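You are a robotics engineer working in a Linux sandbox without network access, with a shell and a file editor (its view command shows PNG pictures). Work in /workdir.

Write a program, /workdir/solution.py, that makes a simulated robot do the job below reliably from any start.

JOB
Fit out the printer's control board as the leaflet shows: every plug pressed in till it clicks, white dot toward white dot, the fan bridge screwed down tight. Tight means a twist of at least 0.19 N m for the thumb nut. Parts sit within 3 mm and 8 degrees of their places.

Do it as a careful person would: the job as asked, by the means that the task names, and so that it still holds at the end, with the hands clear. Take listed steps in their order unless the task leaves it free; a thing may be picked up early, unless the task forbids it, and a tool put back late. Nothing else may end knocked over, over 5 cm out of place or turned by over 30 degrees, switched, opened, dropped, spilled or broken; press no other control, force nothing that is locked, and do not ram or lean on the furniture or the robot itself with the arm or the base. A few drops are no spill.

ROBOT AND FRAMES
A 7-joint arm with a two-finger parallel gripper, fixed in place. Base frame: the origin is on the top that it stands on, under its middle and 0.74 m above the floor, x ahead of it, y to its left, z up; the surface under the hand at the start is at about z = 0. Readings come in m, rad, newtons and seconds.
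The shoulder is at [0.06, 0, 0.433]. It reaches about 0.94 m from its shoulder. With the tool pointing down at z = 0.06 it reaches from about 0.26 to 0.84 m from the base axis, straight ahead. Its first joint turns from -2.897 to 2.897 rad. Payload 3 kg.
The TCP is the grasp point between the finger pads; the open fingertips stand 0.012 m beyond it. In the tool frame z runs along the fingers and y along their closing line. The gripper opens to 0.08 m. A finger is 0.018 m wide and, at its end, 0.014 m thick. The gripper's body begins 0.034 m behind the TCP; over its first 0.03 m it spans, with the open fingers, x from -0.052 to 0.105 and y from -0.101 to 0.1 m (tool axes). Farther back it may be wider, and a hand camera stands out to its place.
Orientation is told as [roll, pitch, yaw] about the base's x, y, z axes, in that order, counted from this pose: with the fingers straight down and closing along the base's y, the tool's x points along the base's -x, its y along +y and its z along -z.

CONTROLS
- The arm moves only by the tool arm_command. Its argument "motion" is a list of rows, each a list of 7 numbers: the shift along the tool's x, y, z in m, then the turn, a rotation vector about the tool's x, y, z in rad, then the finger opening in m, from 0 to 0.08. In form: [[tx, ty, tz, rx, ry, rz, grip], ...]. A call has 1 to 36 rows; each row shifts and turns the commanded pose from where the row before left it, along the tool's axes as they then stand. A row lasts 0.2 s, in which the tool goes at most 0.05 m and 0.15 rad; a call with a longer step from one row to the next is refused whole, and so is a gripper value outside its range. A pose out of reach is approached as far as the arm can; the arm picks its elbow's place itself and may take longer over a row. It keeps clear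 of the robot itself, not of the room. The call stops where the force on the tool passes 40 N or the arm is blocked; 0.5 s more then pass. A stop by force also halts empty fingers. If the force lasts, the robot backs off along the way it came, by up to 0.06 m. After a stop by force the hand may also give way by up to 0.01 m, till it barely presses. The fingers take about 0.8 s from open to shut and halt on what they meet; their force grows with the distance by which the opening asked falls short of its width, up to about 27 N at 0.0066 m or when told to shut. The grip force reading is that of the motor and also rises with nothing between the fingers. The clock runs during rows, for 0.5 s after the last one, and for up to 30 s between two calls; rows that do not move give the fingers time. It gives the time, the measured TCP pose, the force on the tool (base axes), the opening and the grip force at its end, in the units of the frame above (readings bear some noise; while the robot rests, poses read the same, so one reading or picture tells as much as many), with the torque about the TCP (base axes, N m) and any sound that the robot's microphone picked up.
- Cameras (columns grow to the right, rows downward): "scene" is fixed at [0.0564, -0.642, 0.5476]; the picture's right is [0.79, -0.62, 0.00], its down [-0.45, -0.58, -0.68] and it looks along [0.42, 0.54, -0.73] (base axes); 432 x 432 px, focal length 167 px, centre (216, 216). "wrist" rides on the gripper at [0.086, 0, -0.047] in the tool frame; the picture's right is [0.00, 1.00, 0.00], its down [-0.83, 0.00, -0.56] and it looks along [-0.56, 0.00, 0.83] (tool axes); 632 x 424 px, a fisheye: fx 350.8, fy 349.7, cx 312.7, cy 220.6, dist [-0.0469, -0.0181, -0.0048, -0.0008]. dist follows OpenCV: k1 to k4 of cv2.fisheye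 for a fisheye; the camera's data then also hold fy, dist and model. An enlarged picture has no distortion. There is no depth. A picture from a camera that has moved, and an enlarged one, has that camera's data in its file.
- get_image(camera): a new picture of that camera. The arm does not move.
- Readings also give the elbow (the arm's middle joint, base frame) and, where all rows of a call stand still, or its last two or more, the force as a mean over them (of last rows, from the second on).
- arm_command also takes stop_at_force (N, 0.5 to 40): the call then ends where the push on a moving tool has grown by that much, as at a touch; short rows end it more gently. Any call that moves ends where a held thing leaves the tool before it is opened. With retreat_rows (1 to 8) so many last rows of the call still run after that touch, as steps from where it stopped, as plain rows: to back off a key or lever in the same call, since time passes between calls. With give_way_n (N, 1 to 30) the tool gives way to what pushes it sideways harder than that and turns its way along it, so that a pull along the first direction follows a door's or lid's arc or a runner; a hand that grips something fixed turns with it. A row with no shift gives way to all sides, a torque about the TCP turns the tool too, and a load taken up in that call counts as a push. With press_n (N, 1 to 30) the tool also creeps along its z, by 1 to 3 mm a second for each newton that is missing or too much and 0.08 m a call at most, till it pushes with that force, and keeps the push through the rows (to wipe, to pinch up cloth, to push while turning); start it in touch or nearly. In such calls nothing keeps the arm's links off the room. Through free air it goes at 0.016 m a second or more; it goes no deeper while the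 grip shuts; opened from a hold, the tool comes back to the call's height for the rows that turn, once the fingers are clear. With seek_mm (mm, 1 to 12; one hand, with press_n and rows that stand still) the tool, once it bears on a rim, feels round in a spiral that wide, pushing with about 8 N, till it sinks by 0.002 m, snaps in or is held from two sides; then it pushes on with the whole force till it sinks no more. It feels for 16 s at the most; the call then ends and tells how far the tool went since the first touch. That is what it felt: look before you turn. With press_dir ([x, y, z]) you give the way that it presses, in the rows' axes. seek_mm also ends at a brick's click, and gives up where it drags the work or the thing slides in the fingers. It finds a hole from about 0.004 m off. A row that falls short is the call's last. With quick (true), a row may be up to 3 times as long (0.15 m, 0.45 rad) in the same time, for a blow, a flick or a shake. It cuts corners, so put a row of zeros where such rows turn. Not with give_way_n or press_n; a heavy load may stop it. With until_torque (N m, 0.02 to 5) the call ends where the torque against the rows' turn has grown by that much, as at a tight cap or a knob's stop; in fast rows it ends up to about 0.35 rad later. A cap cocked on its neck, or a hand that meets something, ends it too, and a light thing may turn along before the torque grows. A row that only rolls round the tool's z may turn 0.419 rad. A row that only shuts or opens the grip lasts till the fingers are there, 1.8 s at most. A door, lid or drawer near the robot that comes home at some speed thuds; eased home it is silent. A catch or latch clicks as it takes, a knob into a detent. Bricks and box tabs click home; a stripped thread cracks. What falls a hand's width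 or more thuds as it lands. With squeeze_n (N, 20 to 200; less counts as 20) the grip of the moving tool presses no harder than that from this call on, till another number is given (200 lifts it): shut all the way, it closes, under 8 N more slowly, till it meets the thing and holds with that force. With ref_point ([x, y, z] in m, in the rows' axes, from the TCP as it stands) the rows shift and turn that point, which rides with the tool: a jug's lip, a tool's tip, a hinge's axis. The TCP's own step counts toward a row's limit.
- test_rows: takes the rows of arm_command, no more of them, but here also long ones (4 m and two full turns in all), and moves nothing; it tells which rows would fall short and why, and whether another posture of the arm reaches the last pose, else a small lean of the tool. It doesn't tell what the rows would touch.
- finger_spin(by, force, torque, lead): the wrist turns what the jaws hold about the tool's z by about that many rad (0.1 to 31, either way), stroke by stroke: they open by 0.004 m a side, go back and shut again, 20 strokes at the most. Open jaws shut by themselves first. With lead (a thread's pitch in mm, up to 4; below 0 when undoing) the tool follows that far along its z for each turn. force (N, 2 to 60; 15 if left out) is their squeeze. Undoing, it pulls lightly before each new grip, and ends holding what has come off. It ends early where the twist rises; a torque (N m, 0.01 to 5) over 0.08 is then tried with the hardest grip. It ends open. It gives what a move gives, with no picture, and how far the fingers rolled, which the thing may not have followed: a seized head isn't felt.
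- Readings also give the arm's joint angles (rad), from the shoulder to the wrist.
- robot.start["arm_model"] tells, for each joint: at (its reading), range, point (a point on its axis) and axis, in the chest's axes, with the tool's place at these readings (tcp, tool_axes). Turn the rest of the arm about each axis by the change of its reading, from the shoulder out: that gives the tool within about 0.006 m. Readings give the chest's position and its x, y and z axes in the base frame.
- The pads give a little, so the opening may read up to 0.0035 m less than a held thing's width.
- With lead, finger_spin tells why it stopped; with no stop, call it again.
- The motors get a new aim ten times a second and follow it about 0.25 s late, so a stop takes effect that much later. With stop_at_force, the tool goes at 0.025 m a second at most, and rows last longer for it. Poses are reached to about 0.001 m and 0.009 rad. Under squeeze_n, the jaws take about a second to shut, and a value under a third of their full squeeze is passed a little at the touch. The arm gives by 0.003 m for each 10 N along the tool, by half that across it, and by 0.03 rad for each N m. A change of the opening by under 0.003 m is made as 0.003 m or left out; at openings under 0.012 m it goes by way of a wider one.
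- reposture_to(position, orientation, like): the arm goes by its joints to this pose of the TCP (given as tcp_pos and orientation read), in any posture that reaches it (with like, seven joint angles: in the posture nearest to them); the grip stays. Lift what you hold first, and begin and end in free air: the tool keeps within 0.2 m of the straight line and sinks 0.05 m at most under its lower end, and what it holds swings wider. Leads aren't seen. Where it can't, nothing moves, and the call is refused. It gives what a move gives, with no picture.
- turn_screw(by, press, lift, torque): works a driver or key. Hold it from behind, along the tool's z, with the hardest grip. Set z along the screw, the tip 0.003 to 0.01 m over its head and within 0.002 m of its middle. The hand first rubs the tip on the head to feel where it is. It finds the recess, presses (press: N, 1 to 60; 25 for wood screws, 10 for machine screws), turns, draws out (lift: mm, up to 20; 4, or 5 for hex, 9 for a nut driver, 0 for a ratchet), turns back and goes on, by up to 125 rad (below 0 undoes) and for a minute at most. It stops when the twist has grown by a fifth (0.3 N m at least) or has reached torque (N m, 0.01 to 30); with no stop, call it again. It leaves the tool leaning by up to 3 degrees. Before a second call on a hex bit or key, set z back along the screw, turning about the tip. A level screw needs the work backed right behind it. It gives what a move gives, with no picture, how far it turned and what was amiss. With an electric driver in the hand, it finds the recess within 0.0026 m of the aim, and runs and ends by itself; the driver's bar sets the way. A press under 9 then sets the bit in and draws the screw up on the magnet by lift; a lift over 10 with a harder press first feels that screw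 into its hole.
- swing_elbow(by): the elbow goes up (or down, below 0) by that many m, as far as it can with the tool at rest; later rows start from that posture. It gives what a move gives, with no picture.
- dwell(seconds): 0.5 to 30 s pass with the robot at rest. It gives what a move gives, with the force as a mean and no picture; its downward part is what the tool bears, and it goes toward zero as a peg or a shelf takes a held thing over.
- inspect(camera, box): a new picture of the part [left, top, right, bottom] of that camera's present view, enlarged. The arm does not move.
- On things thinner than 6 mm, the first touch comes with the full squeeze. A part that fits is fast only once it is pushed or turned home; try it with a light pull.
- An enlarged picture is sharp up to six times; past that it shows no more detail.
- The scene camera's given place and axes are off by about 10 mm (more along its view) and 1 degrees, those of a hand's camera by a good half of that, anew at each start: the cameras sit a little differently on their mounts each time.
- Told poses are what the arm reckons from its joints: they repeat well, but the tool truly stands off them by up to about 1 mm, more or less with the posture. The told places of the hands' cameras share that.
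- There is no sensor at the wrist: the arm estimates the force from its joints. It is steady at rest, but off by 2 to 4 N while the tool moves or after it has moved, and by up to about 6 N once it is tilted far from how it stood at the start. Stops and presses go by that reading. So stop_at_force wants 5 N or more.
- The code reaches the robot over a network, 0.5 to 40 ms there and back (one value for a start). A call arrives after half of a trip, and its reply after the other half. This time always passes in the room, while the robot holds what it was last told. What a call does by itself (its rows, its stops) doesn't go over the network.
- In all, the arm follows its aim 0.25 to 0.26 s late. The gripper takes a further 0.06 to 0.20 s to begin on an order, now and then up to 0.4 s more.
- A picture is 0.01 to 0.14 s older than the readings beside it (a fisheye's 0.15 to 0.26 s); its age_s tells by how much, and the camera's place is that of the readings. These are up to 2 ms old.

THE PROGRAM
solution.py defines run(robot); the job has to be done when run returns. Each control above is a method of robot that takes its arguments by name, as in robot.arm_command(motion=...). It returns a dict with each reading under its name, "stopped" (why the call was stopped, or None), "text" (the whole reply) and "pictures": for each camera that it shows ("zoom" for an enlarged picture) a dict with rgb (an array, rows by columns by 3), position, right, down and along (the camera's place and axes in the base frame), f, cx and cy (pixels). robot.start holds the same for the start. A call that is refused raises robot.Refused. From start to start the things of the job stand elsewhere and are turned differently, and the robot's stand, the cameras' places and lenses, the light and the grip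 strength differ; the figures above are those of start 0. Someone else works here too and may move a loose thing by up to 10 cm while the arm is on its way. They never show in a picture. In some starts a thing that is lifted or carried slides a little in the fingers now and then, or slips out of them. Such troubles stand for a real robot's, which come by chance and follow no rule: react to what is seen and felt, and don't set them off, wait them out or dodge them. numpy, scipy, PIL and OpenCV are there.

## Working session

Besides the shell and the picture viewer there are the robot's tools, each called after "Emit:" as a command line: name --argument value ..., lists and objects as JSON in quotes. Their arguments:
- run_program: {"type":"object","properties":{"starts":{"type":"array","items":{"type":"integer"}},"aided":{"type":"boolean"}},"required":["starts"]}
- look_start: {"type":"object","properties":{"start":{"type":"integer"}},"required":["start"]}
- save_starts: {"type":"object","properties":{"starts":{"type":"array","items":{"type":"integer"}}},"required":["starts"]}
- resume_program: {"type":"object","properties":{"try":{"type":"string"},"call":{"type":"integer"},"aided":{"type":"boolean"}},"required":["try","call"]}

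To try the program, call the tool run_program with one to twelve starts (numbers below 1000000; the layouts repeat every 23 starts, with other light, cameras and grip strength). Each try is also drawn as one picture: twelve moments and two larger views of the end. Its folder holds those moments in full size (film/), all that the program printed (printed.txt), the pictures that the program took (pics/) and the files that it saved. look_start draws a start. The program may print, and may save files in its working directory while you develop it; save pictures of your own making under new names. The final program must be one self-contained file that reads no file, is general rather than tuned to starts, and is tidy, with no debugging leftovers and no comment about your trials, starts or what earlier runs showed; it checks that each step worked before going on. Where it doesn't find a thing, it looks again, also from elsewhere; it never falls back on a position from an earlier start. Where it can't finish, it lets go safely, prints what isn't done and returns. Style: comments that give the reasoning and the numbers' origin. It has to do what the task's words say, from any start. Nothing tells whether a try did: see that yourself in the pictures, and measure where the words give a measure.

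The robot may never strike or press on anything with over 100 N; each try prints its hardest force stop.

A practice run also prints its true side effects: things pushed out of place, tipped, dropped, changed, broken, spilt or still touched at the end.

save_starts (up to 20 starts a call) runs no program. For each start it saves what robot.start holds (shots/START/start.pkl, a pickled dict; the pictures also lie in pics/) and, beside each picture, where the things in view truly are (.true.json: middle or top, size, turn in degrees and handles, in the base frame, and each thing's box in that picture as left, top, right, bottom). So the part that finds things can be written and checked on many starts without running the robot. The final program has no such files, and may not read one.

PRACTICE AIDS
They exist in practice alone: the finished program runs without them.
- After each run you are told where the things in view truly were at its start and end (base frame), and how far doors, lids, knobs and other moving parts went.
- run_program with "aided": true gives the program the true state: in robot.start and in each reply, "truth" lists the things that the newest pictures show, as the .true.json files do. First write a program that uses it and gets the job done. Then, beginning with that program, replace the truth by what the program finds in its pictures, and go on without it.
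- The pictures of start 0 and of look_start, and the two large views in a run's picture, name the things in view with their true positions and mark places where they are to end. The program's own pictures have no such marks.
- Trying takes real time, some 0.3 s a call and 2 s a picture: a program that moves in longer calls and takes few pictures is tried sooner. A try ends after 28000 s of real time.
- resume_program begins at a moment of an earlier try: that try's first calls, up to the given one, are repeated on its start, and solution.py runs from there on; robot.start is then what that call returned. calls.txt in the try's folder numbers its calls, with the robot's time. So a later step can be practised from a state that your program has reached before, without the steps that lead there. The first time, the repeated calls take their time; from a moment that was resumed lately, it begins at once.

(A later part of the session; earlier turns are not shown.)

```bash
cd /workdir && cat src/p7_arm.py
```

```text
# ----------------------------------------------------------------------------------------------
# Moving the arm and taking pictures
# ----------------------------------------------------------------------------------------------

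CAMERA = pose(turn((-0.4682, -0.4686, 1.5196)), (85.8, -0.23, -46.6))    # as told, in the tool frame
CARRY_HEIGHT = 68   # under the hand and its load: the posts, the tallest things on the board, reach 55
TOUCH = 7.0         # N; the force reading is off by up to 4 N in motion
GIVE = 0.33         # mm by which the arm gives for each newton
WIDE = 60           # an opening through which the camera sees what is under the hand
SHARPEST = 6.0      # enlargement beyond which no more detail shows


class Mishap(Exception):
    """A step did not work out; the caller looks at what is there now and plans again."""


class NoWay(Mishap):
    """There is no clear way to a pose."""


class Lost(Mishap):
    """A part can't be found, or can't be got at."""


class Arm:
    def __init__(self, robot):
        self.robot = robot
        self.reading = robot.start
        self.aim = self.pose                # the commanded pose, from which rows count
        self.grip = min(self.width, 80)     # the commanded opening
        self.load = np.zeros((0, 16))       # boxes of what is held, in the tool frame
        self.mount = np.eye(4)
        self.heard = ""
        self.obstacles = lambda: np.vstack([TABLE, STAND])
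        self.wide = View(robot.start["pictures"]["wrist"])
        self.balances = [self.wide.gains]   # from all wide pictures, as glare on the table can spoil a single one

    @property
    def pose(self):
        roll, pitch, yaw = self.reading["orientation"]
        return pose(turn(yaw * Z) @ turn(pitch * Y) @ turn(roll * X) @ FINGERS_DOWN,
                    1000 * np.array(self.reading["tcp_pos"]))

    @property
    def joints(self):
        return np.array(self.reading["joint angles"])

    @property
    def width(self):
        return 1000 * self.reading["width"]

    @property
    def force(self):
        return np.array(self.reading["contact_force"])

    @property
    def clicked(self):
        return "snap" in self.heard

    def call(self, control, **arguments):
        """Run a control that moves; gives why it stopped early, or None."""
        try:
            self.reading = getattr(self.robot, control)(**arguments)
        except self.robot.Refused as refusal:
            self.aim = self.pose
            raise NoWay(f"the robot refused: {refusal}") from None
        self.heard += str(self.reading.get("heard") or "")
        stopped = self.reading["stopped"]
        if stopped:
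            self.aim = self.pose
            if "left the tool" in stopped:
                raise Mishap(stopped)
        return stopped

    def line(self, goal, step=25.0, **options):
        """Move straight to the pose `goal`, by at most `step` mm or degrees a row."""
        distance, angle = apart(self.aim, goal)
        n = min(36, max(1, math.ceil(distance / step), math.ceil(angle / min(step, 7))))
        shift = (goal[:3, 3] - self.aim[:3, 3]) / n
        spin = turn_vector(self.aim[:3, :3].T @ goal[:3, :3]) / n
        rows = [[*(shift @ self.aim[:3, :3] @ turn(i * spin) / 1000), *spin, self.grip / 1000] for i in range(n)]
        self.aim = goal
        stopped = self.call("arm_command", motion=np.array(rows).tolist(), **options)
        if apart(self.pose, self.aim)[0] > 4 + GIVE * norm(self.force):
            self.aim, stopped = self.pose, "the arm fell short"
        return stopped

    def shift(self, by, step=25.0, **options):
        return self.line(shifted(self.aim, by), step, **options)

    def feel(self, goal, step=4.0):
        """Move to `goal`, or till something is touched; gives the height left. A stop is tried twice."""
        for _ in range(2):
            if not self.line(goal, step, stop_at_force=TOUCH) or self.pose[2, 3] < goal[2, 3] + 4:
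                break
            step = min(step, 2.0)
        return self.pose[2, 3] - goal[2, 3]

    def press(self, force, **options):
        """Press straight down with that force for two seconds."""
        if not self.rest(10, press_n=force, press_dir=(-self.aim[2, :3]).tolist(), **options):
            self.aim = shifted(self.pose, -GIVE * self.force[2] * Z)

    def over(self, tool):
        """The pose over `tool` at which the hand and its load pass over all parts."""
        return lifted(tool, max(CARRY_HEIGHT - lowest(placed(self.body(), tool), Z), 12))

    def rest(self, rows=1, **options):
        return self.call("arm_command", motion=[[0, 0, 0, 0, 0, 0, float(self.grip) / 1000]] * rows, **options)

    def set_grip(self, opening):
        if abs(opening - self.grip) > 0.1:
            self.grip = opening
            self.rest()

    def open_wide(self, *tools):
        """Open the fingers, so that the camera sees between them, as far as there is room here and at these poses."""
        obstacles = self.obstacles()
        for opening in (WIDE, 48, 36, 24):
            if all(gap(placed(fingers(opening), T), obstacles) > 1 for T in (self.pose, *tools)):
                break
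        self.set_grip(opening)

    def body(self):
        """Boxes of all that rides with the tool."""
        return np.vstack([HAND, fingers(max(self.grip, self.width)), self.load])

    def best_posture(self, T, obstacles, near=None, pull=0.25):
        """The easiest posture for T whose forearm is clear, and its cost; or (None, inf)."""
        # The robot keeps the camera and the block opposite to it this far from its trunk.
        if any(gap(piece[None], TRUNK, least) < least for piece, least in zip(placed(OUTRIGGERS, T), (27, 22.5))):
            return None, math.inf
        options = postures(T)
        near = self.joints if near is None else near
        costs = strain(options) + pull * norm(options - near, axis=1)
        for i in np.argsort(costs)[:40:8]:
            if gap(forearm(options[i])[1], obstacles, 5) > 0:
                return options[i], costs[i]
        return None, math.inf

    def _leg_ok(self, a, b, body, obstacles, room):
        """Whether the joint-space line from a to b is clear and stays near the tool's straight line."""
        n = max(3, math.ceil(abs(b - a).max() / 0.05))
        start, end = forward(a)[0][:3, 3], forward(b)[0][:3, 3]
        for share in sorted(np.arange(1, n + 1) / n, key=lambda s: (s * 4) % 1):
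            T, links = forearm(a + share * (b - a))
            bulge = norm(T[:3, 3] - start - share * (end - start))
            sag = min(start[2], end[2]) - T[2, 3]
            # The robot allows 200 and 50; less is wanted with a load, and near the table.
            if bulge > (70 if len(self.load) else 150) or sag > (40 if T[2, 3] > 110 else 8):
                return False
            if gap(np.vstack([placed(body, T), links]), obstacles, room) < room:
                return False
        return True

    def _legs(self, a, b, check, depth):
        """Postures that lead from a to b, halving the way and pulling its middle onto the line."""
        if check(a, b):
            return [b]
        if depth == 0:
            return None
        middle = (a + b) / 2
        ends = np.array([forward(q)[0][:3, 3] - SHOULDER for q in (a, b)])
        point = ends.mean(0)
        point[:2] *= max(1, min(norm(ends[:, :2], axis=1).mean(), 330) / norm(point[:2]))   # round the trunk
        options = postures(pose(forward(middle)[0][:3, :3], point + SHOULDER + 5 * depth * Z))
        if len(options) and abs(options - middle).max(1).min() < 0.8:
            middle = options[norm(options - middle, axis=1).argmin()]
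        first = self._legs(a, middle, check, depth - 1)
        second = first and self._legs(middle, b, check, depth - 1)
        return first + second if second else None

    def route(self, start, goal):
        """The lowest clear list of postures from `start` to `goal`, over the top of all parts; or None."""
        body, obstacles = self.body(), self.obstacles()

        def room(q):
            T, links = forearm(q)
            return gap(np.vstack([placed(body, T), links]), obstacles)

        def raised(q, height):
            T = forward(q)[0]
            out = (T[:3, 3] - SHOULDER) * [1, 1, 0]
            rise = max(0, height - lowest(placed(body, T), Z))
            inward = np.clip(norm(out) - np.clip(norm(out), 350, 650), -rise, rise) * min(1, height / 200)
            options = postures(shifted(T, rise * Z - inward * unit(out)))
            return options[norm(options - q, axis=1).argmin()] if rise > 4 and len(options) else q

        if room(goal) < -3:         # more than the boxes' padding
            return None
        for height, depth in ((CARRY_HEIGHT, 3), (110, 2), (170, 3), (260, 3), (380, 3)):
            stops, path = [start, raised(start, height), raised(goal, height), goal], []
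            for a, b in zip(stops, stops[1:]):
                if a is not b:
                    least = min(room(a), room(b))
                    least = min(8, 0.6 * least, least) - 1
                    legs = self._legs(a, b, lambda p, q: self._leg_ok(p, q, body, obstacles, least), depth)
                    if legs is None:
                        break
                    path += legs
            else:
                return path
        return None

    def travel(self, goal, like):
        """Go to the pose `goal` through free air, in a posture as much like this one as can be got to."""
        options = postures(goal)
        for i in np.argsort(norm(options - like, axis=1))[:48:6]:
            path = self.route(self.joints, options[i])
            if path:
                return self.follow(path, goal)
        raise NoWay("there is no clear way to the next pose")

    def hover(self, tool, posture):
        """Bring the hand over a pose, from where it can go down to it in this posture."""
        self.travel(self.over(tool), posture)

    def follow(self, path, goal):
        """Go through these postures to `goal`. Long turns go in legs, and a load in short ones, which are slower."""
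        stops = [self.joints]
        for q in path:
            length = apart(forward(stops[-1])[0], forward(q)[0])[0] if len(self.load) else 0
            n = 1 + int(max(length / 75, abs(q - stops[-1]).max() / 1.4))
            stops += list(np.linspace(stops[-1], q, n + 1)[1:])
        for q in stops[1:]:
            self.reposture(q, goal if q is stops[-1] else forward(q)[0])

    def reposture(self, q, T, halvings=2):
        """Go by the joints to the posture q, which has the tool at T; where that is refused, by halves or by rows."""
        R, self.aim = T[:3, :3] @ FINGERS_DOWN, T
        angles = [math.atan2(R[2, 1], R[2, 2]), -math.asin(np.clip(R[2, 0], -1, 1)), math.atan2(R[1, 0], R[0, 0])]
        try:
            stopped = self.call("reposture_to", position=(T[:3, 3] / 1000).tolist(), orientation=angles,
                                like=q.tolist())
        except NoWay:
            if halvings:
                middle = (self.joints + q) / 2
                self.reposture(middle, forward(middle)[0], halvings - 1)
                return self.reposture(q, T, halvings - 1)
            stopped = self.line(T, 15, stop_at_force=2 * TOUCH)
        if stopped:
            raise Mishap(stopped)

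    def sight(self, tool=None):
        """The wrist camera at this tool pose, as a view that is good for its geometry only."""
        view = copy.copy(self.wide)
        view.told = (self.pose if tool is None else tool) @ CAMERA
        view.remount(self.mount)
        return view

    def picture(self, points=None):
        """The wrist camera's whole picture, or an enlarged one that takes in these points."""
        if points is None:
            picture = self.robot.get_image(camera="wrist")["pictures"]["wrist"]
            self.balances.append(white_balance(picture["rgb"]))
        else:
            pixels, size = self.sight().project(points), self.wide.size
            middle = np.clip((pixels.min(0) + pixels.max(0)) / 2, 20, size - 20)
            half = max(np.ptp(pixels, axis=0).max() / 2, 0.42 * size[0] / SHARPEST)
            window = np.r_[np.maximum(middle - half, 0), np.minimum(middle + half, size)].round().astype(int)
            picture = self.robot.inspect(camera="wrist", box=window.tolist())["pictures"]["zoom"]
        view = View(picture, self.mount, np.median(self.balances, axis=0))
        view.truth = self.robot.truth  # DEBUG
        view.screens = [(finger_shape(round(self.width)), self.pose)]
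        return view
```

```bash
cd /workdir && sed -n 1,480p src/p8_bench.py | cut -c1-170
```

```text
# ----------------------------------------------------------------------------------------------
# What is known about the bench, and looking for it
# ----------------------------------------------------------------------------------------------

UNSEEN_ROOM = np.array([box((-2000, -2000, 0), (2000, 2000, 275))])    # nothing tops the leaflet
STAND_SHAPE = Shape([("black", block(450, 356, 72, 103, -75, 46)), ("black", block(400, 280, 0, 72, -100, 45)),
                     ("white", block(230, 170, 103, 440, 25))], 500)
# Places in the board's frame that are well clear of the table's edge and of the wall.
WORK_AREA = np.array([(x, y, -BOARD_TOP) for x in range(-440, 441, 20) for y in range(-320, 161, 20)])
LOOKOUTS = ((0, -10), (0, -230), (-280, -200), (-280, 60), (280, 60), (280, -200), (0, 120))
UPRIGHT = np.diag([0, 0, 1e3, 1e8, 1e8, 0])     # a fit's weight that keeps a thing flat on the table


class Part:
    def __init__(self, kind, T, rating=1.0):
        self.kind, self.T, self.rating, self.fitted = kind, T, rating, False
        self.moves = 0      # how often it has been set on the table

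    @property
    def middle(self):
        return apply(self.T, self.kind.shape.middle)

    @property
    def boxes(self):
        return placed(self.kind.boxes, self.T)


def ball(centre, radius):
    return centre + radius * sphere(20)


def surroundings(kind, T, margin):
    """Points round a part, that far from it."""
    corners = list(itertools.product(*zip(kind.shape.low, kind.shape.high)))
    return np.vstack([ball(corner, margin) for corner in apply(T, corners)])


def hidden_share(points, eye, screens):
    hidden = [shape.hides(apply(inverse(T), points), apply(inverse(T), eye)) for shape, T in screens]
    return np.any(hidden, axis=0).mean()


def straight_down(along):
    """A liking for cameras that look straight down, the picture's long side in this direction."""
    return lambda camera: 30 * (1 + camera[2, 2]) - 3 * abs(camera[:3, 0] @ along)


class Bench:
    def __init__(self, arm):
        self.arm = arm
        self.board = self.leaflet = None
        self.holders = []           # (shape, boxes, pose)
        self.parts = []
        self.board_looks = []       # (told camera pose, points on the board, the same as that camera saw them)
        self.tcp_looks = []         # the TCP as the camera saw it
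        self.bare = np.zeros(len(WORK_AREA))    # how much bare table has been seen round each place
        self.failed_grips = []      # tool poses
        self.refuted = []           # places where a close look showed no part; a sighting there needs more proof
        arm.obstacles = self.obstacles

    def fixtures(self):
        """Boxes of all that is not a part."""
        if self.leaflet is None:
            return np.vstack([UNSEEN_ROOM, STAND])
        return np.vstack([TABLE, STAND, placed(np.vstack([BOARD_BOXES, WALL]), self.board),
                          placed(LEAFLET_BOXES, self.leaflet), *[placed(boxes, T) for _, boxes, T in self.holders]])

    def obstacles(self, but=()):
        return np.vstack([self.fixtures(), *[part.boxes for part in self.parts if part not in but]])

    def screens(self):
        return [(STAND_SHAPE, np.eye(4))] + ([] if self.leaflet is None else [(LEAFLET, self.leaflet)])

    def picture(self, points=None):
        view = self.arm.picture(points)
        return self.annotated(view) if self.leaflet is not None else view

    def annotated(self, view):
        """Tell a view what hides parts, and where the bench has a part's colour."""
        view.screens = view.screens[:1] + self.screens()
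        pcb, white = view.shadow(PCB, self.board, 2), view.shadow(PLATE, self.board, 2)
        for shape, _, T in [*self.holders, (LEAFLET, LEAFLET_BOXES, self.leaflet)]:
            white |= view.shadow(shape, T, 2)
        green = view.smooth[..., 1]
        if pcb.any():       # the green plugs are brighter than the circuit board, but not than their sockets
            view.backdrop["green"] = pcb & (green < 1.4 * np.median(green[pcb])) | view.shadow(TERMINALS, self.board, 2)
        view.backdrop["white"] = white & ~view.shadow(PCB, self.board)
        return view

    def look_at(self, point, distance, dislike=lambda camera: 0.0):
        """Bring the wrist camera to where it has a free sight of the point from that far."""
        arm, obstacles, options = self.arm, self.obstacles(), []
        body, ring = arm.body(), point + stack((circle(15, sides=4), 0))
        for yaw, pitch, roll in itertools.product(range(0, 360, 20), (34, 17, 0, -15), (0, -25, 25)):
            R = about(Z, yaw) @ about(X, roll) @ about(Y, pitch) @ FINGERS_DOWN
            T = pose(R, point - R @ apply(CAMERA, distance * Z))
            if gap(placed(body, T), obstacles) >= 25:
                posture, cost = arm.best_posture(T, obstacles)
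                if posture is not None:
                    cost += 12 * hidden_share(ring, apply(T, CAMERA[:3, 3]), self.screens()) + abs(roll) / 80
                    options.append((cost + dislike(T @ CAMERA), T, posture))
        for _, T, posture in sorted(options, key=lambda option: option[0])[:6]:
            path = arm.route(arm.joints, posture)
            if path:
                with contextlib.suppress(Mishap):
                    return arm.follow(path, T)
        raise NoWay("there is no place to look from")

    def neighbours(self, part):
        return [(other.kind.shape, other.T) for other in self.parts if other is not part]

    def hidden(self, part, T, tool):
        """How much of a part at the pose T other things hide from the camera, with the hand at `tool`."""
        points = apply(T, part.kind.shape.points[::len(part.kind.shape.points) // 30])
        screens = [*self.screens(), *self.neighbours(part), (BOARD, self.board)]
        return hidden_share(points, apply(tool, CAMERA[:3, 3]), screens)

    def look_closely(self, part):
        self.look_at(part.middle, 300 if part.kind is BRIDGE else 170,
                     lambda camera: 12 * self.hidden(part, part.T, camera @ inverse(CAMERA)))

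    def match_board(self, guesses, doubt):
        """Fit the board within `doubt` mm of one of the guesses, in a new picture: (pose or None, picture)."""
        view = self.picture(apply(guesses[0], rim(236, 156, 0, 2)))
        view.screens += [(part.kind.shape, guesses[0] @ inverse(self.board) @ part.T)
                         for part in self.parts if part.fitted]
        guesses = [slide(BOARD, slide(BOARD, T, view, doubt, doubt), view, 3) for T in guesses]
        T, score = max((fit(BOARD, T, view, (2, 1.5, 1, 0.7, 0.5, 0.4, 0.3, 0.2, 0.2)) for T in guesses),
                       key=lambda result: result[1])
        DEBUG("board", view, _board=T, score=score, step=step_between(guesses[0], T)[:3])
        return T if score > 0.33 else None, view

    def measure_board(self, guesses, doubt):
        """Add a look at the board to those that fix the camera's mount; False if it doesn't show."""
        T, view = self.match_board(guesses, doubt)
        if T is None:
            return False
        points = BOARD.points[shown_edges(BOARD, T, view)]
        points = points[np.linspace(0, len(points) - 1, 16).astype(int)]
        self.board_looks.append((view.told, points, apply(inverse(view.T) @ T, points)))
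        self.board = T
        self.solve_mount()
        return True

    def check_board(self):
        """Look for the board anew, in case it has been moved; gives a wide picture of it."""
        self.look_at(self.board[:3, 3], 330, straight_down(self.board[:3, 0]))
        wide = self.picture()
        T = level(sight_board([wide], self.board[:3, 3], 130)[0], BOARD_TOP)
        T = T if T[:3, 0] @ self.board[:3, 0] > 0 else T @ pose(about(Z, 180))
        T = self.match_board([T, self.board], 8)[0]
        if T is not None and (norm(step_between(self.board, T)[:2]) > 1.5 or apart(level(T), self.board)[1] > 0.7):
            for part in self.parts:
                part.T = level(T, BOARD_TOP) @ inverse(self.board) @ part.T if part.fitted else part.T
            self.board = level(T, BOARD_TOP)
        return self.annotated(wide)

    def measure_pads(self):
        """See where the fingers stand from the camera; unlike the board, this is free of the arm's errors."""
        pads, tool = pad_shape(self.arm.grip), self.arm.pose
        view = self.arm.picture(apply(tool, 1.15 * pads.corners))
        view.screens = []
        T, score = fit(pads, slide(pads, tool, view, 3, 3), view, FINE, (tool, np.diag([0, 0, 0, 1e4, 1e6, 1e4])))
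        DEBUG("pads", view, score=score, off=(inverse(tool) @ T)[:3, 3])
        if score > 0.4 and apart(T, tool)[0] < 3:
            self.tcp_looks.append(apply(inverse(view.T), T[:3, 3]))
            self.solve_mount()

    def solve_mount(self):
        """The camera's mount and the board's pose that best agree with all looks at the board and the pads."""
        flat = level(self.board, BOARD_TOP)

        def unpack(z):
            return pose(turn(z[3:6] / 1000), z[:3]), nudged(flat, np.r_[z[6:9], 0, 0, z[9] / 1000])

        def misfit(z):
            mount, board = unpack(z)
            # Far pictures count for less. The last terms hold the mount and the board's height
            # to what is known of them beforehand.
            errors = [(apply(told @ mount, seen) - apply(board, points)).ravel() * 200 / norm(seen.mean(0))
                      for told, points, seen in self.board_looks]
            errors += [apply(CAMERA @ mount, tcp) * 15 for tcp in self.tcp_looks]
            return np.concatenate([*errors, z[:3] / 4, z[3:6] / 8, z[8:9] * 3])

        result = least_squares(misfit, np.ones(10), diff_step=1e-3)
        DEBUG("mount", x=result.x, rms=np.sqrt((result.fun ** 2).mean()))
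        self.arm.mount, self.board = unpack(result.x)

    def first_sights(self):
        """Wide pictures that may show the board: those of the start, then others with the hand turned round."""
        yield [View(picture) for picture in self.arm.robot.start["pictures"].values()]
        ahead = self.arm.aim
        for a in (-70, -140, 70, 140):
            self.arm.line(ahead @ pose(about(Z, a)))
            yield [self.picture()]

    def find_board(self):
        """Find the board roughly, then exactly from straight above; gives the wide picture from there."""
        for views in self.first_sights():
            rough = [sight_board([view], np.array([300, 0]), np.array([500, 700]))[::-1] for view in views]
            for T in [T for score, T in best_first(rough) if score > 0.4]:
                with contextlib.suppress(Mishap):
                    self.look_at(T[:3, 3], 440, straight_down(T[:3, 0]))
                    view = self.picture()
                    T, score = sight_board([view], T[:3, 3], 250)
                    T = level(T, BOARD_TOP)
                    if score > 0.4 and self.measure_board([T, T @ pose(about(Z, 180))], 21):
                        view.remount(self.arm.mount)
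                        return view
        raise Mishap("the board is nowhere to be seen")

    def calibrate(self):
        """See the board from different sides, as the camera sits a little askew on its mount."""
        for x in (0, -40, 40, 0):
            def sameness(camera):
                return -min(apart(camera, told)[1] + 1.5 * angle_between(camera[:3, 2], told[:3, 2])
                            for told, _, _ in self.board_looks) / 30
            self.look_at(apply(self.board, (x, 0, 0)), 200, sameness)
            self.measure_board([self.board], 24 if len(self.board_looks) < 3 else 8)
        self.measure_pads()

    def on_board(self, point):
        return (abs(apply(inverse(self.board), point)[:2]) < (110, 70)).all()

    def floor_at(self, points, but=None):
        """Height of the table, tray, board or bridge under each point."""
        slabs = [(self.board, (129, 87), 4), (self.board, (110, 70), BOARD_TOP)]
        slabs += [(T, (94, 64), TRAY_TOP) for _, _, T in self.holders]
        for part in self.parts:
            if part.kind is BRIDGE and part is not but and part.T[2, 2] > 0.99:     # less 3 mm of doubt at its edges
                slabs += [(part.T, (w / 2 - 3, d / 2 - 3), part.T[2, 3] + top) for w, d, _, top, _ in BRIDGE.blocks]
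        return np.max([z * (abs(apply(inverse(T), points)[..., :2]) < half).all(-1) for T, half, z in slabs], axis=0)

    def in_pocket(self, part):
        return not part.kind.round and part.T[2, 2] > 0.99 and self.floor_at(part.middle) == TRAY_TOP

    def settled(self, kind, T, eye, most):
        """T moved along the line of sight, which a picture tells least about, till the part rests on something.

        On the bare table the height is sure; elsewhere the part is lowered by at most so much.
        """
        floors = self.floor_at(apply(T, 1.2 * kind.shape.corners))
        if np.ptp(floors) == 0 and T[2, 2] > 0.997:
            T = level(T, T[2, 3])
        sight = unit(apply(T, kind.shape.middle) - eye)
        shifts = np.arange(-12, most + 3 * (floors.max() == 0), 0.2)[:, None] * sight
        points = apply(T, kind.shape.points) + shifts[:, None]
        misfit = abs((points[..., 2] - self.floor_at(points)).min(1)) + 0.3 * norm(shifts, axis=1)
        return shifted(T, shifts[misfit.argmin()])

    def note_bare_table(self, view):
        """Remember the places that a wide picture shows to be bare table."""
        spots = apply(self.board, WORK_AREA)[:, None] + stack((circle(36, sides=12), 0), (circle(18, sides=6), 0))
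        self.bare = np.maximum(self.bare, (view.votes(spots, "table") > 0).mean(1))

    def bare_spots(self, part, toward, least):
        """Free places in easy reach, at least that far from a part: first those that are on its way."""
        spots, things = apply(self.board, WORK_AREA) * [1, 1, 0], self.obstacles(but=[part])[len(TABLE):]
        away, reach = norm(spots - part.middle, axis=1), norm((spots - SHOULDER)[:, :2], axis=1)
        costs = away + norm(spots - toward, axis=1) + 600 * (1 - self.bare) + 4 * np.maximum(abs(reach - 510) - 110, 0)
        costs[(away < least) | (abs(reach - 510) > 200)] = math.inf
        while np.isfinite(costs).any():
            spot = spots[costs.argmin()]
            costs[costs.argmin()] = math.inf
            # Room for the fingers all round it, and for the hand's body above.
            room = np.array([box(spot, spot + 60 * Z, 42), box(spot + (-80, -80, 65), spot + (80, 80, 150))])
            if gap(room, things, 1) > 0:
                costs[norm(spots - spot, axis=1) < 35] = math.inf
                yield spot

    def blobs(self, view, wanted):
        """Patches of the parts' colours in a wide picture that no known thing explains: (colour, place, mm2)."""
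        trays, free, bridge = view.backdrop["white"], view.open.copy(), False
        for part in sorted(self.parts, key=lambda part: part.kind is BRIDGE):
            shadow = view.shadow(part.kind.shape, part.T, 3) & free
            free &= ~shadow
            bridge = shadow if part.kind is BRIDGE else bridge
        ground = (view.masks["table"] | trays | view.shadow(PCB, self.board)).astype(np.float32)
        # Things on the floor or on a shelf aren't surrounded by the table.
        on_table = cv2.blur(ground * free, (61, 61)) > 0.4 * cv2.blur(free.astype(np.float32), (61, 61))
        masks, found = dict(view.masks), []
        for colour, bench, least in (("green", view.backdrop.get("green", trays), 3), ("white", trays, 4),
                                     ("black", view.shadow(PLATE, self.board, 4), 4)):
            mask = (masks[colour] & ~bench).astype(np.uint8)
            masks[colour] = cv2.morphologyEx(mask, cv2.MORPH_OPEN, np.ones((least, least)))
        for colour in [*dict.fromkeys(kind.main for kind in KINDS), "black"]:
            mask = cv2.morphologyEx(masks[colour].astype(np.uint8), cv2.MORPH_CLOSE, np.ones((3, 3)))
            lost = wanted is not None and colour == wanted.main != BRIDGE.main      # it may lie on the bridge
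            _, _, stats, centres = cv2.connectedComponentsWithStats(mask * (free | bridge & lost))
            for pixels, centre in zip(stats[1:, cv2.CC_STAT_AREA], centres[1:]):
                point = view.on_level(centre, 12)
                point = view.on_level(centre, 9 + self.floor_at(point))
                distance = norm(point - view.eye)
                area = pixels * (distance / view.f[0]) ** 2
                least, most = (110, 900) if colour in ("white", "black") else (30, 9000)
                if (pixels > 8 and least < area < most and distance < 1.6 * view.eye[2] and norm(point[:2]) < 1050
                        and on_table[int(centre[1]), int(centre[0])]):
                    found.append((colour, point, area))
        return found

    def loose(self, kind=None):
        return [part for part in self.parts if not part.fitted and kind in (None, part.kind)]

    def missing(self, kind):
        return sum(part.kind is kind for part in self.parts) < sum(step[0] is kind for step in STEPS)

    def scan(self, wide, wanted=None):
        """Bring the list of loose parts up to date from a wide picture, with a close-up of each new patch.

        With a kind `wanted`, any patch at all is tried for that kind.
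        """
        self.note_bare_table(wide)
        for part in self.loose():
            place = wide.shadow(part.kind.shape, part.T, 1)
            if wide.shows(ball(part.middle, part.kind.radius), 20).all() and wide.open[place].all():
                if wide.masks["table"][place].mean() > 0.8:
                    print("gone", part.kind.name, part.middle)  # DEBUG
                    self.parts.remove(part)
        DEBUG("scan", wide, blobs=[f"{c} {p[:2].round()} {a:.0f}" for c, p, a in self.blobs(wide, wanted)])
        known = list(self.parts)
        self.examine_pockets(wide)
        blobs = sorted(self.blobs(wide, wanted), key=lambda blob: not wanted or blob[0] != wanted.main)
        for colour, point, area in blobs:
            if any(gap(part.boxes, box(point, point)[None]) < 8 for part in self.parts if part not in known):
                continue
            if wanted and self.missing(wanted) and not self.on_board(point) and wanted is not BRIDGE:
                self.examine({colour, wanted.main}, point)
            elif colour == "orange" and area > 800 and self.examine_bridge(wide, point):
                continue
            elif colour != "black" and (colour != "white" or self.missing(SPACER)):
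                self.examine({colour}, point)

    def identify(self, colours, view, point):
        """The best match among the small parts of these colours: (rating, pose, kind)."""
        fitted = best_first((-gap(part.boxes, box(point, point)[None]), part) for part in self.parts if part.fitted)
        near, places = [part for closeness, part in fitted if closeness > -24], [(point, self.floor_at(point))]
        for part in near:       # their colours are none of the sought part's
            shape, colour = part.kind.shape, part.kind.main
            view.backdrop[colour] = view.backdrop.get(colour, False) | view.shadow(shape, part.T, 2)
            view.screens.append((shape, part.T))
        if near:                # it may lie on top of the nearest
            top = near[0].T[2, 3] + near[0].kind.height
            places.append((view.on_level(view.project(point), top + 9), top))
        return best_first((*recognise(kind, view, *place), kind) for place in places
                          for kind in KINDS if kind.main in colours and kind is not BRIDGE)[0]

    def add(self, part):
        """List a part, unless a surer one takes up its place; gives whether it was listed."""
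        rivals = [other for other in self.parts if gap(part.boxes, other.boxes) < -4]
        if any(other.fitted or other.rating > part.rating for other in rivals):
            return False
        self.parts = [other for other in self.parts if other not in rivals] + [part]
        return True

    def least_rating(self, part):
        """A pocket or the leaflet's margin is much like a spacer; on a tray, a spacer's colour tells nothing."""
        foot = part.middle * [1, 1, 0] + 8 * Z
        if part.kind is not SPACER:
            return 0.95
        return 1.05 if self.floor_at(foot) and gap(box(foot, foot)[None], self.fixtures()) > 0 else 1.27

    def examine(self, colours, point):
        view = self.picture(ball(point, 36))
        rating, T, kind = self.identify(colours, view, point)
        DEBUG("examine", view, kind, T, ratings=[rating])
        if rating > (1.15 if self.on_board(point) else 0):      # the board is full of edges
            T = self.settled(kind, T, view.eye, 2 if self.on_board(point) else 12)
            part = Part(kind, plain_pose(kind, T), rating)
            if rating > self.least_rating(part) + 0.15 * sum(norm(part.middle - spot) < 15 for spot in self.refuted):
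                self.add(part)

    def examine_place(self, kind, slot, depth):
        """The part that has fallen into or onto this place on the board, where a wide picture may miss it; or None."""
        self.look_closely(Part(kind, slot))
        view = self.picture(surroundings(kind, slot, 18))
        view.screens += [(BOARD, self.board)] + [(part.kind.shape, part.T) for part in self.parts if part.fitted]
        guesses = [slot, shifted(slot, (NUT_SEAT - POST_TOP if kind is NUT else min(depth, 10)) * Z)]
        if kind not in (SPACER, BRIDGE, NUT):       # a plug may stand askew in its socket's mouth
            guesses += [slot @ pose(about(axis, a), (depth - 1) * Z) for axis in (X, Y) for a in (-30, -15, 15, 30)]
        _, T = best_first(rated_fit(kind, slide(kind.shape, T, view, 4), view, COARSE, (0.3, 20)) for T in guesses)[0]
        rating, T = rated_fit(kind, T, view, COARSE + FINE, (0.3, 20))
        DEBUG("inplace", view, kind, T, ratings=[rating], off=step_between(slot, T)[:3])
        part = Part(kind, T, rating + 1)
        # An empty socket rates up to 0.9; a bare post much less, and a shaded spacer doesn't look white.
        return part if rating > (0.8 if kind is SPACER else 1.05) and self.add(part) else None

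    def look_over(self, place, distance, along, wanted=None):
        """Scan the table round a place in the board's frame, if the camera can get there."""
        with contextlib.suppress(Mishap):
            self.look_at(apply(self.board, (*place, 0)), distance, straight_down(self.board[:3, :3] @ along))
            self.scan(self.picture(), wanted)

    def search(self, kind):
        """Look over the table from one place after another till a loose part of this kind is known."""
        for distance, along in ((330, Y), (230, X)):
            for place in LOOKOUTS:
                if self.loose(kind):
                    return
                self.look_over(place, distance, along, kind)
            if not self.loose(kind):    # it may have been taken for another part of its colour
                self.parts = [part for part in self.parts if part.fitted or part.kind.main != kind.main]
            if kind is not BRIDGE:
                self.search_trays(kind, along)

    def search_trays(self, kind, along):
        """A white or thin part on a white tray makes no patch, so the trays are gone over spot by spot."""
        for _, _, tray in self.holders:
            if self.loose(kind):
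                return
            with contextlib.suppress(Mishap):
                self.look_at(tray[:3, 3], 260, straight_down(tray[:3, :3] @ along))
                for x, y in itertools.product(range(-76, 77, 38), range(-54, 55, 36)):
                    self.examine({kind.main}, apply(tray, (x, y, 16)))

    def examine_pockets(self, wide):
        """The two tall plugs show little from above, so their pockets in the tray are tried directly."""
        tray = self.holders[-1][2]
        for kind, place in ((RADIO, (70, 35, TRAY_TOP)), (STICK, (46, -35, TRAY_TOP))):
            middle = apply(tray, place) + 20 * Z
            if len(self.holders) < 2 or not self.missing(kind) or not wide.shows(ball(middle, 20), 20).all():
                continue
            view = self.picture(ball(middle, 36))
            guesses = [slide(kind.shape, tray @ pose(about(Z, a), place), view, 4) for a in (0, 180)]
            rating, T = best_first(rated_fit(kind, T, view, FINE, (20, 2000)) for T in guesses)[0]
            DEBUG("pocket", view, kind, T, ratings=[rating])
            if rating > 0.8:
                self.add(Part(kind, T, 2))

    def refit(self, part):
        """Measure a part anew from near by; False if it isn't there."""
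        kind = part.kind
        view = self.picture(surroundings(kind, part.T, 18))
        view.screens += self.neighbours(part)
        rating, T = rated_fit(kind, slide(kind.shape, part.T, view, 6), view, COARSE + FINE)
        rating, T = right_way_round(kind, rating, T, view)
        first = rating  # DEBUG
        if (rating < 1.35 or mark_seen(kind, T, view) < 0) and kind is not BRIDGE:
            rating, T, kind = best_first([(rating + 0.02, T, kind), self.identify({kind.main}, view, part.middle)])[0]
        DEBUG("refit", view, kind, T, ratings=[first, rating], dot=mark_seen(kind, T, view), change=step_between(part.T, T) * [1, 1, 1, 57, 57, 57], settle=(self.settled(
        self.parts.remove(part)
        same, spot = kind is part.kind, part.middle
        part.kind, part.rating, part.T = kind, rating + 1, plain_pose(kind, self.settled(kind, T, view.eye, 1.5))
        if rating > self.least_rating(part):
            return self.add(part) and same
        self.refuted.append(spot)
        return False

    def examine_bridge(self, wide, point):
        floor = self.floor_at(point)
        for z in (floor, floor + 25, floor + POST_TOP) if floor else (0,):      # it may lie on the plugs or the posts
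            ends = np.vstack([rim(34, 38, z + 4, 3) + x * X for x in (-90, 90)])
            tests = [(ends, "orange", 1), (rim(120, 32, z + 14), "black", 0.5), (rim(230, 54, z + 4), "orange", -0.5)]
            T = shifted(place_flat([wide], tests, (*(point[:2] - 110), 0), (*(point[:2] + 110), 180))[0], z * Z)
            view = self.picture(apply(T, rim(250, 70, 0, 2)))
            rating, T = rated_fit(BRIDGE, slide(BRIDGE.shape, T, view, 6), view, (3, 2, 2) + COARSE + FINE[:3])
            DEBUG("bridge", view, BRIDGE, T, ratings=[rating])
            if rating > 1.1:
                return self.add(Part(BRIDGE, T, rating))
        return False

    def survey(self):
        self.arm.grip = WIDE
        self.arm.shift(max(0, 390 - self.arm.pose[2, 3]) * Z, 45)      # the hand may start just over the leaflet
        views = [self.find_board()]
        self.leaflet = sight_leaflet(views, self.board)[0]
        self.calibrate()
        views[0].remount(self.arm.mount)
        for side, (shape, boxes) in ((-1, DRIVER_HOLDER), (1, PLUG_HOLDER)):
            self.look_at(apply(self.board, (side * 210, -60, 0)), 440, straight_down(self.board[:3, 1]))
            views.append(self.arm.picture())
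            self.leaflet = sight_leaflet(views, self.board)[0]
            wide = copy.copy(views[-1])
            wide.open = wide.open & ~np.any([wide.shadow(*screen, 3) for screen in self.screens()], axis=0)
            T = sight_holder([views[0], wide], self.board, side)[0]
            view = self.picture(apply(T, rim(200, 140, 0, 2)))
            self.holders.append((shape, boxes, fit(shape, T, view, (2, 1.5, 1, 0.7, 0.5, 0.4), (T, UPRIGHT))[0]))
            self.scan(self.annotated(wide))
        for place in LOOKOUTS:      # a part that isn't known could be knocked
            if any(map(self.missing, KINDS)):
                self.look_over(place, 330, X)
```

```bash
cd /workdir && sed -n 1,178p src/p4_things.py | cut -c1-150 | sed -n 60,178p; cat dev/t_press.py; cat dev/ed.py; grep -n "\.remove(" src/*.py
```

```text
              *[("black", block(4.6, 0.1, 10.8, 16.9, x, -7.55)) for x in (-3.6, 3.6)]],
             [(12, 9, 0, 7.9, 0), (15, 15, 7.9, 21.8, 0)], lean=10, mark=pose(p=(5, 5, 21.8)), cube=True)
RELAY = Kind("relay", "orange",
             [("black", keyed_foot(12, 16, 5.9, 3)), ("orange", block(17, 22, 5.9, 23.8, bevel=0.8))],
             [(12, 16, 0, 5.9, 0), (17, 22, 5.9, 23.8, 0)], lean=10, mark=pose(p=(5.5, 8, 23.8)), cube=True)
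RADIO = Kind("wireless module", "blue",
             [("black", keyed_foot(6, 19, 7.9, 2)), ("blue", block(1.6, 24, 7.9, 39.9)),
              ("white", block(2.6, 21.2, 10.2, 29.4, -2.0, bevel=0.5)), ("black", block(2.6, 20.2, 10.4, 29.4, 2.0)),
              *[("yellow", block(0.1, 1.2, 32, 38, -0.85, y)) for y in np.arange(-8.6, 4, 3)]],
             [(6, 19, 0, 7.9, 0), (1.6, 24, 7.9, 39.9, 0), (6.7, 21.2, 10.2, 29.4, 0)],
             mark=pose(about(Y, -90), (-0.8, 9, 36)))
STICK = Kind("firmware stick", "teal",
             [("white", block(4.4, 12.1, 0, 12.4)),
              ("teal", stack((rounded(8.3, 18, 3), 12.4), (rounded(8.3, 18, 3), 40.4), (rounded(5.3, 15, 1.5), 42)))],
             [(4.4, 12.1, 0, 12.4, 0), (8.3, 18, 12.4, 42, 0)], turns=(0, 180))
SPACER = Kind("spacer", "white",
              [("white", stack((circle(7.4), 0), (circle(8), 0.6), (circle(8), 33.4), (circle(7.4), 34))),
               ("any", prism(circle(3.3), -0.03, 34.03))], [(16, 16, 0, 34, 0)], ANY_TURN, lean=12)
NUT = Kind("thumb nut", "yellow",
           [("yellow", prism(circle(12.4), 5, 14)), ("any", prism(circle(3.35), -0.03, 14.03))],
           [(14, 14, 0, 5, 0), (24.6, 24.6, 5, 14, 0)], ANY_TURN, lean=20,
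           fillers=[("yellow", prism(circle(7), 0, 5))])
BRIDGE = Kind("fan bridge", "orange",
              [("orange", block(220, 44, 0, 4)),
               *[("any", prism(circle(3.45, x, 0, 12), -0.03, 4.03)) for x in (-96, 96)],
               *[("black", prism(rounded(40, 40, 3) + [x, 0], 4, 14)) for x in (-46, 0, 46)],
               *[("white", prism(circle(8.2, x, 0, 16), 14, 14.03)) for x in (-46, 0, 46)]],
              [(220, 44, 0, 4, 0), (132, 40, 4, 14, 0)], turns=(0, 180), lean=20, spacing=2)
KINDS = (BLUE, GOLD, GREEN, RED, YELLOW, RELAY, RADIO, STICK, SPACER, BRIDGE, NUT)

# The board's frame: the middle of the circuit board's top, x along it, y toward the leaflet.
BOARD_TOP = 9.8
POSTS = ((-96, 35), (96, 35))
POST_TOP = 45.4
SEAT = 1.4          # the sockets' floor
SOCKETS = [  # plug, x, y, opening w and d, height; in the leaflet's order (its steps 2 to 7)
    *[(BLUE, x, 35, 13.05, 19.6, 7.4) for x in (-64, -32, 0, 32)], (GOLD, 64, 35, 13.05, 19.6, 7.4),
    *[(GREEN, x, -40, 12.6, 9.6, 7.4) for x in (-92, -66, -40)],
    (RED, -12, -40, 1.8, 15, 6.3), (YELLOW, 10, -40, 1.8, 15, 6.3), (RELAY, 38, -40, 12.6, 16.6, 5.4),
    (RADIO, 68, -40, 6.6, 19.6, 7.4), (STICK, 94, -40, 5, 12.5, 10.5)]
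BRIDGE_SEAT = SEAT + SPACER.height
NUT_SEAT = BRIDGE_SEAT + 4

# The leaflet's steps: a part, its place on the board, and how deep it goes in or on. A nut's
# place is on the tip of its thread.
STEPS = [*[(kind, (x, y, SEAT), h - SEAT) for kind, x, y, _, _, h in SOCKETS],
         *[(SPACER, (x, y, SEAT), POST_TOP - SEAT) for x, y in POSTS],
         (BRIDGE, (0, 35, BRIDGE_SEAT), POST_TOP - BRIDGE_SEAT),
         *[(NUT, (x, y, POST_TOP - 0.5), 0.5) for x, y in POSTS]]


def board_model():
    solids = [("pcb", block(220, 140, -1.6, 0))]
    boxes = [box((-110, -70, -6), (110, 70, 0)), box((-129, -87, -10), (129, 87, -5.7)),
             box((-105, -8, 0), (-83, 2, 8)), box((-71, 61, 0), (71, 68, 6))]
    for kind, x, y, w, d, h in SOCKETS:
        wall = 1.5 if kind is STICK else 2
        profile = ((wall, 0), (wall, h), (1, h), (0, h - 1), (0, 0))    # with the 1 mm lead-in
        solids += [("any", stack(*[(outline(w + 2 * out, d + 2 * out, x, y)[[k - 1, k]], z) for out, z in profile]))
                   for k in range(4)]
        boxes.append(box((x - w / 2 - wall, y - d / 2 - wall, 0), (x + w / 2 + wall, y + d / 2 + wall, h)))
        if len(kind.turns) == 1:
            solids.append(dot(pose(p=(x + w / 2 + 2.7, y + d / 2 + 6.2, -0.05))))
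    solids += [("any", block(12.7, 6.3, 0, 6, x, 64.5)) for x in range(-64, 65, 32)]
    solids += [("any", prism(circle(4, x, -3, 16), 0, 7.8)) for x in (-100, -88)]
    for x, y in POSTS:
        thread, tip = circle(3.05, x, y, 16), circle(2.2, x, y, 16)
        solids += [("any", prism(circle(2.8, x, y, 16), 0, 35.4)),
                   ("any", stack((thread, 35.4), (thread, 45.1), (tip, POST_TOP)))]
        boxes.append(box((x - 3, y - 3, 0), (x + 3, y + 3, POST_TOP)))
    return Shape(solids, 1.6, [("any", block(258, 174, -9.8, -5.8))]), np.array(boxes)


BOARD, BOARD_BOXES = board_model()
WALL = np.array([box((-2000, 390, 0), (2000, 900, 2000))])      # behind the leaflet, with its cable trunk
PCB, PLATE = Shape([("pcb", block(220, 140, -1.6, 0))], 50), Shape([("white", block(258, 174, -9.8, -5.8))], 50)
TERMINALS = Shape([("green", block(w + 5, d + 5, 0, h, x, y)) for kind, x, y, w, d, h in SOCKETS if kind is GREEN], 50)


TRAY_TOP = 6


def holder_model(pockets):
    """A tray with pockets (x, y, w, d) whose walls stand 4.5 mm high."""
    solids = [("white", block(w, d, TRAY_TOP, TRAY_TOP + 4.5, x, y)) for x, y, w, d in pockets]
    solids.append(("white", prism(rounded(188, 128, 8), 0, TRAY_TOP)))
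    return Shape(solids, 2.5), np.array([box(corners.min(0), corners.max(0)) for _, corners in solids])


DRIVER_HOLDER = holder_model([(x, y, 17.6, 24.2) for x in (-60, 0, 60) for y in (-35, 35)])
PLUG_HOLDER = holder_model([*[(x, 35, 17.2, 14.2) for x in (-69, -22, 25)], (70, 35, 11.2, 24.2),
                            (-69.5, -35, 6.2, 19.4), (-24, -35, 6.2, 19.4), (46, -35, 9.5, 17.2)])

# The leaflet is a card folded like a roof; its frame is the middle of its front foot.
LEAFLET_HALF, LEAFLET_RIDGE, LEAFLET_BACK = 209, np.array([0, 147, 265]), 190
LEAFLET = Shape([("white", np.array([side * LEAFLET_HALF * X + corner for side in (-1, 1)
                                     for corner in (0 * Y, LEAFLET_RIDGE, LEAFLET_BACK * Y)]))], 6)
LEAFLET_BOXES = np.array([
    box((-LEAFLET_HALF, 0, 0), (LEAFLET_HALF, 0, norm(LEAFLET_RIDGE - foot)), 6,
        pose(swing(Z, LEAFLET_RIDGE - foot), foot))
    for foot in np.outer(np.linspace(0, LEAFLET_BACK, 4), Y)])


@functools.lru_cache
def finger_shape(opening):
    """The fingers as they hide things from the wrist camera (tool frame)."""
    solids = []
    for side in (-1, 1):
        y = side * (opening / 2 + 7)
        solids += [("any", block(19, 15, -7, 12.8, 0, y)),
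                   ("any", stack((outline(21, 10, 0, y + side * 4), -7), (outline(23, 18, 0, y + side * 13), -34)))]
    return Shape(solids, spacing=50)


def pad_shape(opening):
    """The black finger pads, which show wider on the camera's side; a filler covers their grooved faces."""
    return Shape([("black", block(w, d, -4.75, 10.73, x, side * (opening + d) / 2))
                  for w, d, x in ((17.5, 8.35, -0.05), (0.1, 9.37, 8.75)) for side in (-1, 1)], 0.6,
                 [("any", block(18, 2, -5, 11, 0, side * (opening / 2 + 0.7))) for side in (-1, 1)])
import re,glob,sys,numpy as np,collections
rows=[]
for f in sorted(glob.glob('/workdir/runs/0[2-9]*/log.txt')):
    if int(f.split('/')[3][:3])<int(sys.argv[1]): continue
    plan=ff=left=None
    for l in open(f):
        m=re.search(r'\] plan (.*) purpose=fit.*width=(\S+).*tcp=\[(.*?)\]',l)
        if m: plan=(m[1],float(m[2]),[float(x) for x in m[3].split()])
        m=re.search(r'\] grip .*ff=(\S+)',l)
        if m: ff=float(m[1])
        m=re.search(r'\] enter +left=(\S+)',l)
        if m: left=float(m[1])
        m=re.search(r' c(\d+)\] (press|right|push|top) +off=\[(.*?)\] force=\[(.*?)\] heard=(\S*)',l)
        if m and plan:
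            s=re.search(r'limit at (\d+) N',l); rows.append((f.split('/')[3],m[1],m[2],*plan,ff,left,float(m[3].split()[2]),float(m[4].split()[2]),m[5],int(s[1]) if s else 0))
for r in rows:
    if r[-1]: print(r)
by=collections.defaultdict(list)
for r in rows:
    if r[2]=='press': by[r[3],r[4]].append(r)
for k,v in sorted(by.items()): print(k,len(v),'stops',sum(r[-1]>0 for r in v),'tcp z',np.percentile([r[5][2] for r in v],[5,50,95]).round(1),'left',np.percentile([r[7] for r in v],[5,50,95]).round(1),'off',np.percentile([r[8] for r in v],[5,50,95]).round(1),'F',np.percentile([r[9] for r in v],[5,50,95]).round(0))
def ed(name,*pairs):
    import glob
    p=glob.glob(f'/workdir/src/{name}*.py')[0]; s=open(p).read()
    for a,b in zip(pairs[::2],pairs[1::2]):
        if isinstance(a,tuple):
            i=s.index(a[0]); j=s.index(a[1],i) if a[1] else len(s); s=s[:i]+b+s[j:]
        else:
            assert s.count(a)==1,(s.count(a),a); s=s.replace(a,b)
    open(p,'w').write(s)
src/p8_bench.py:318:                    self.parts.remove(part)
src/p8_bench.py:440:        self.parts.remove(part)
src/pa_job.py:131:            self.bench.parts.remove(self.part)
src/pa_job.py:137:        self.bench.parts.remove(self.part)
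src/pa_job.py:251:        self.bench.parts.remove(part)
src/pa_job.py:447:            bench.parts.remove(part)
```

```bash
cd /workdir && python dev/t_press.py 040 | tail -40; cat dev/t_pk.py; grep -h "" runs/060*/log.txt | head -30 | cut -c1-200
```

```text
('059_start157', '123', 'press', 'blue driver', 13.7, [0.0, -1.0, 24.55], 34.2, 3.92, -2.28, -0.9, 'snap', 104)
('blue driver', 13.2) 1 stops 0 tcp z [24.6 24.6 24.6] left [0.6 0.6 0.6] off [-1.2 -1.2 -1.2] F [28. 28. 28.]
('blue driver', 13.6) 1 stops 0 tcp z [26.6 26.6 26.6] left [0.2 0.2 0.2] off [-0.8 -0.8 -0.8] F [28. 28. 28.]
('blue driver', 13.7) 65 stops 1 tcp z [24.6 24.6 24.6] left [-0.3  0.7  6.6] off [-1.8 -1.   0.1] F [-1. 27. 29.]
('firmware stick', 8.3) 1 stops 0 tcp z [38.7 38.7 38.7] left [4.4 4.4 4.4] off [-0.9 -0.9 -0.9] F [29. 29. 29.]
('firmware stick', 18.0) 16 stops 0 tcp z [29.1 34.7 37.3] left [3.7 5.  9.1] off [-1.9 -1.   2.7] F [16. 27. 29.]
('gold driver', 13.7) 17 stops 0 tcp z [24.6 24.6 24.6] left [-0.1  4.6  8.7] off [-1.5 -1.   0.9] F [ 0.  4. 28.]
('green plug', 15.0) 3 stops 0 tcp z [20. 20. 20.] left [3.6 4.3 5.4] off [-0.9 -0.   0.9] F [-5.  1. 25.]
('green plug', 15.1) 47 stops 0 tcp z [20. 20. 20.] left [3.1 4.8 7.2] off [-1.1 -0.3  0.9] F [-4.  2. 29.]
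('red fuse', 19.0) 17 stops 0 tcp z [16.2 17.2 18.9] left [2.9 3.8 4.6] off [-1.4 -0.4  1.3] F [11. 15. 19.]
('relay', 22.0) 17 stops 0 tcp z [20.8 20.8 22. ] left [-0.1  3.1  4.9] off [-1.7 -0.5  0.9] F [-0.  3. 28.]
('wireless module', 24.0) 16 stops 0 tcp z [22.3 34.3 34.8] left [2.8 4.1 7. ] off [-1.6 -0.9  1.6] F [10. 27. 29.]
('yellow fuse', 19.0) 17 stops 0 tcp z [15.5 18.  18.9] left [2.9 4.  4.9] off [-1.   1.   1.9] F [ 8. 17. 20.]
from lib import *
run,call=sys.argv[1],int(sys.argv[2])
j=offline(run,call); b=j.bench; kind,place,depth=STEPS[j.done]; slot=b.board@pose(p=place); print(kind.name,b.loose(kind)[0].middle)
for pl in itertools.islice(j.planners(kind,slot),4):
    t=time.time(); ms=list(itertools.islice(pl.moves(),int(sys.argv[3]) if len(sys.argv)>3 else 6)); print(pl.part.kind.name,'aside',pl.aside,'slack',pl.slack,round(time.time()-t,1),'s')
    for m in ms: print('   ',m.purpose,round(m.cost,1),'w',round(m.width,1),'tcp',m.grasp[:3,3],'z',m.grasp[:3,2],'y',m.grasp[:3,1],'xup',m.tool[2,0].round(2))grep: runs/060*/log.txt: No such file or directory
```

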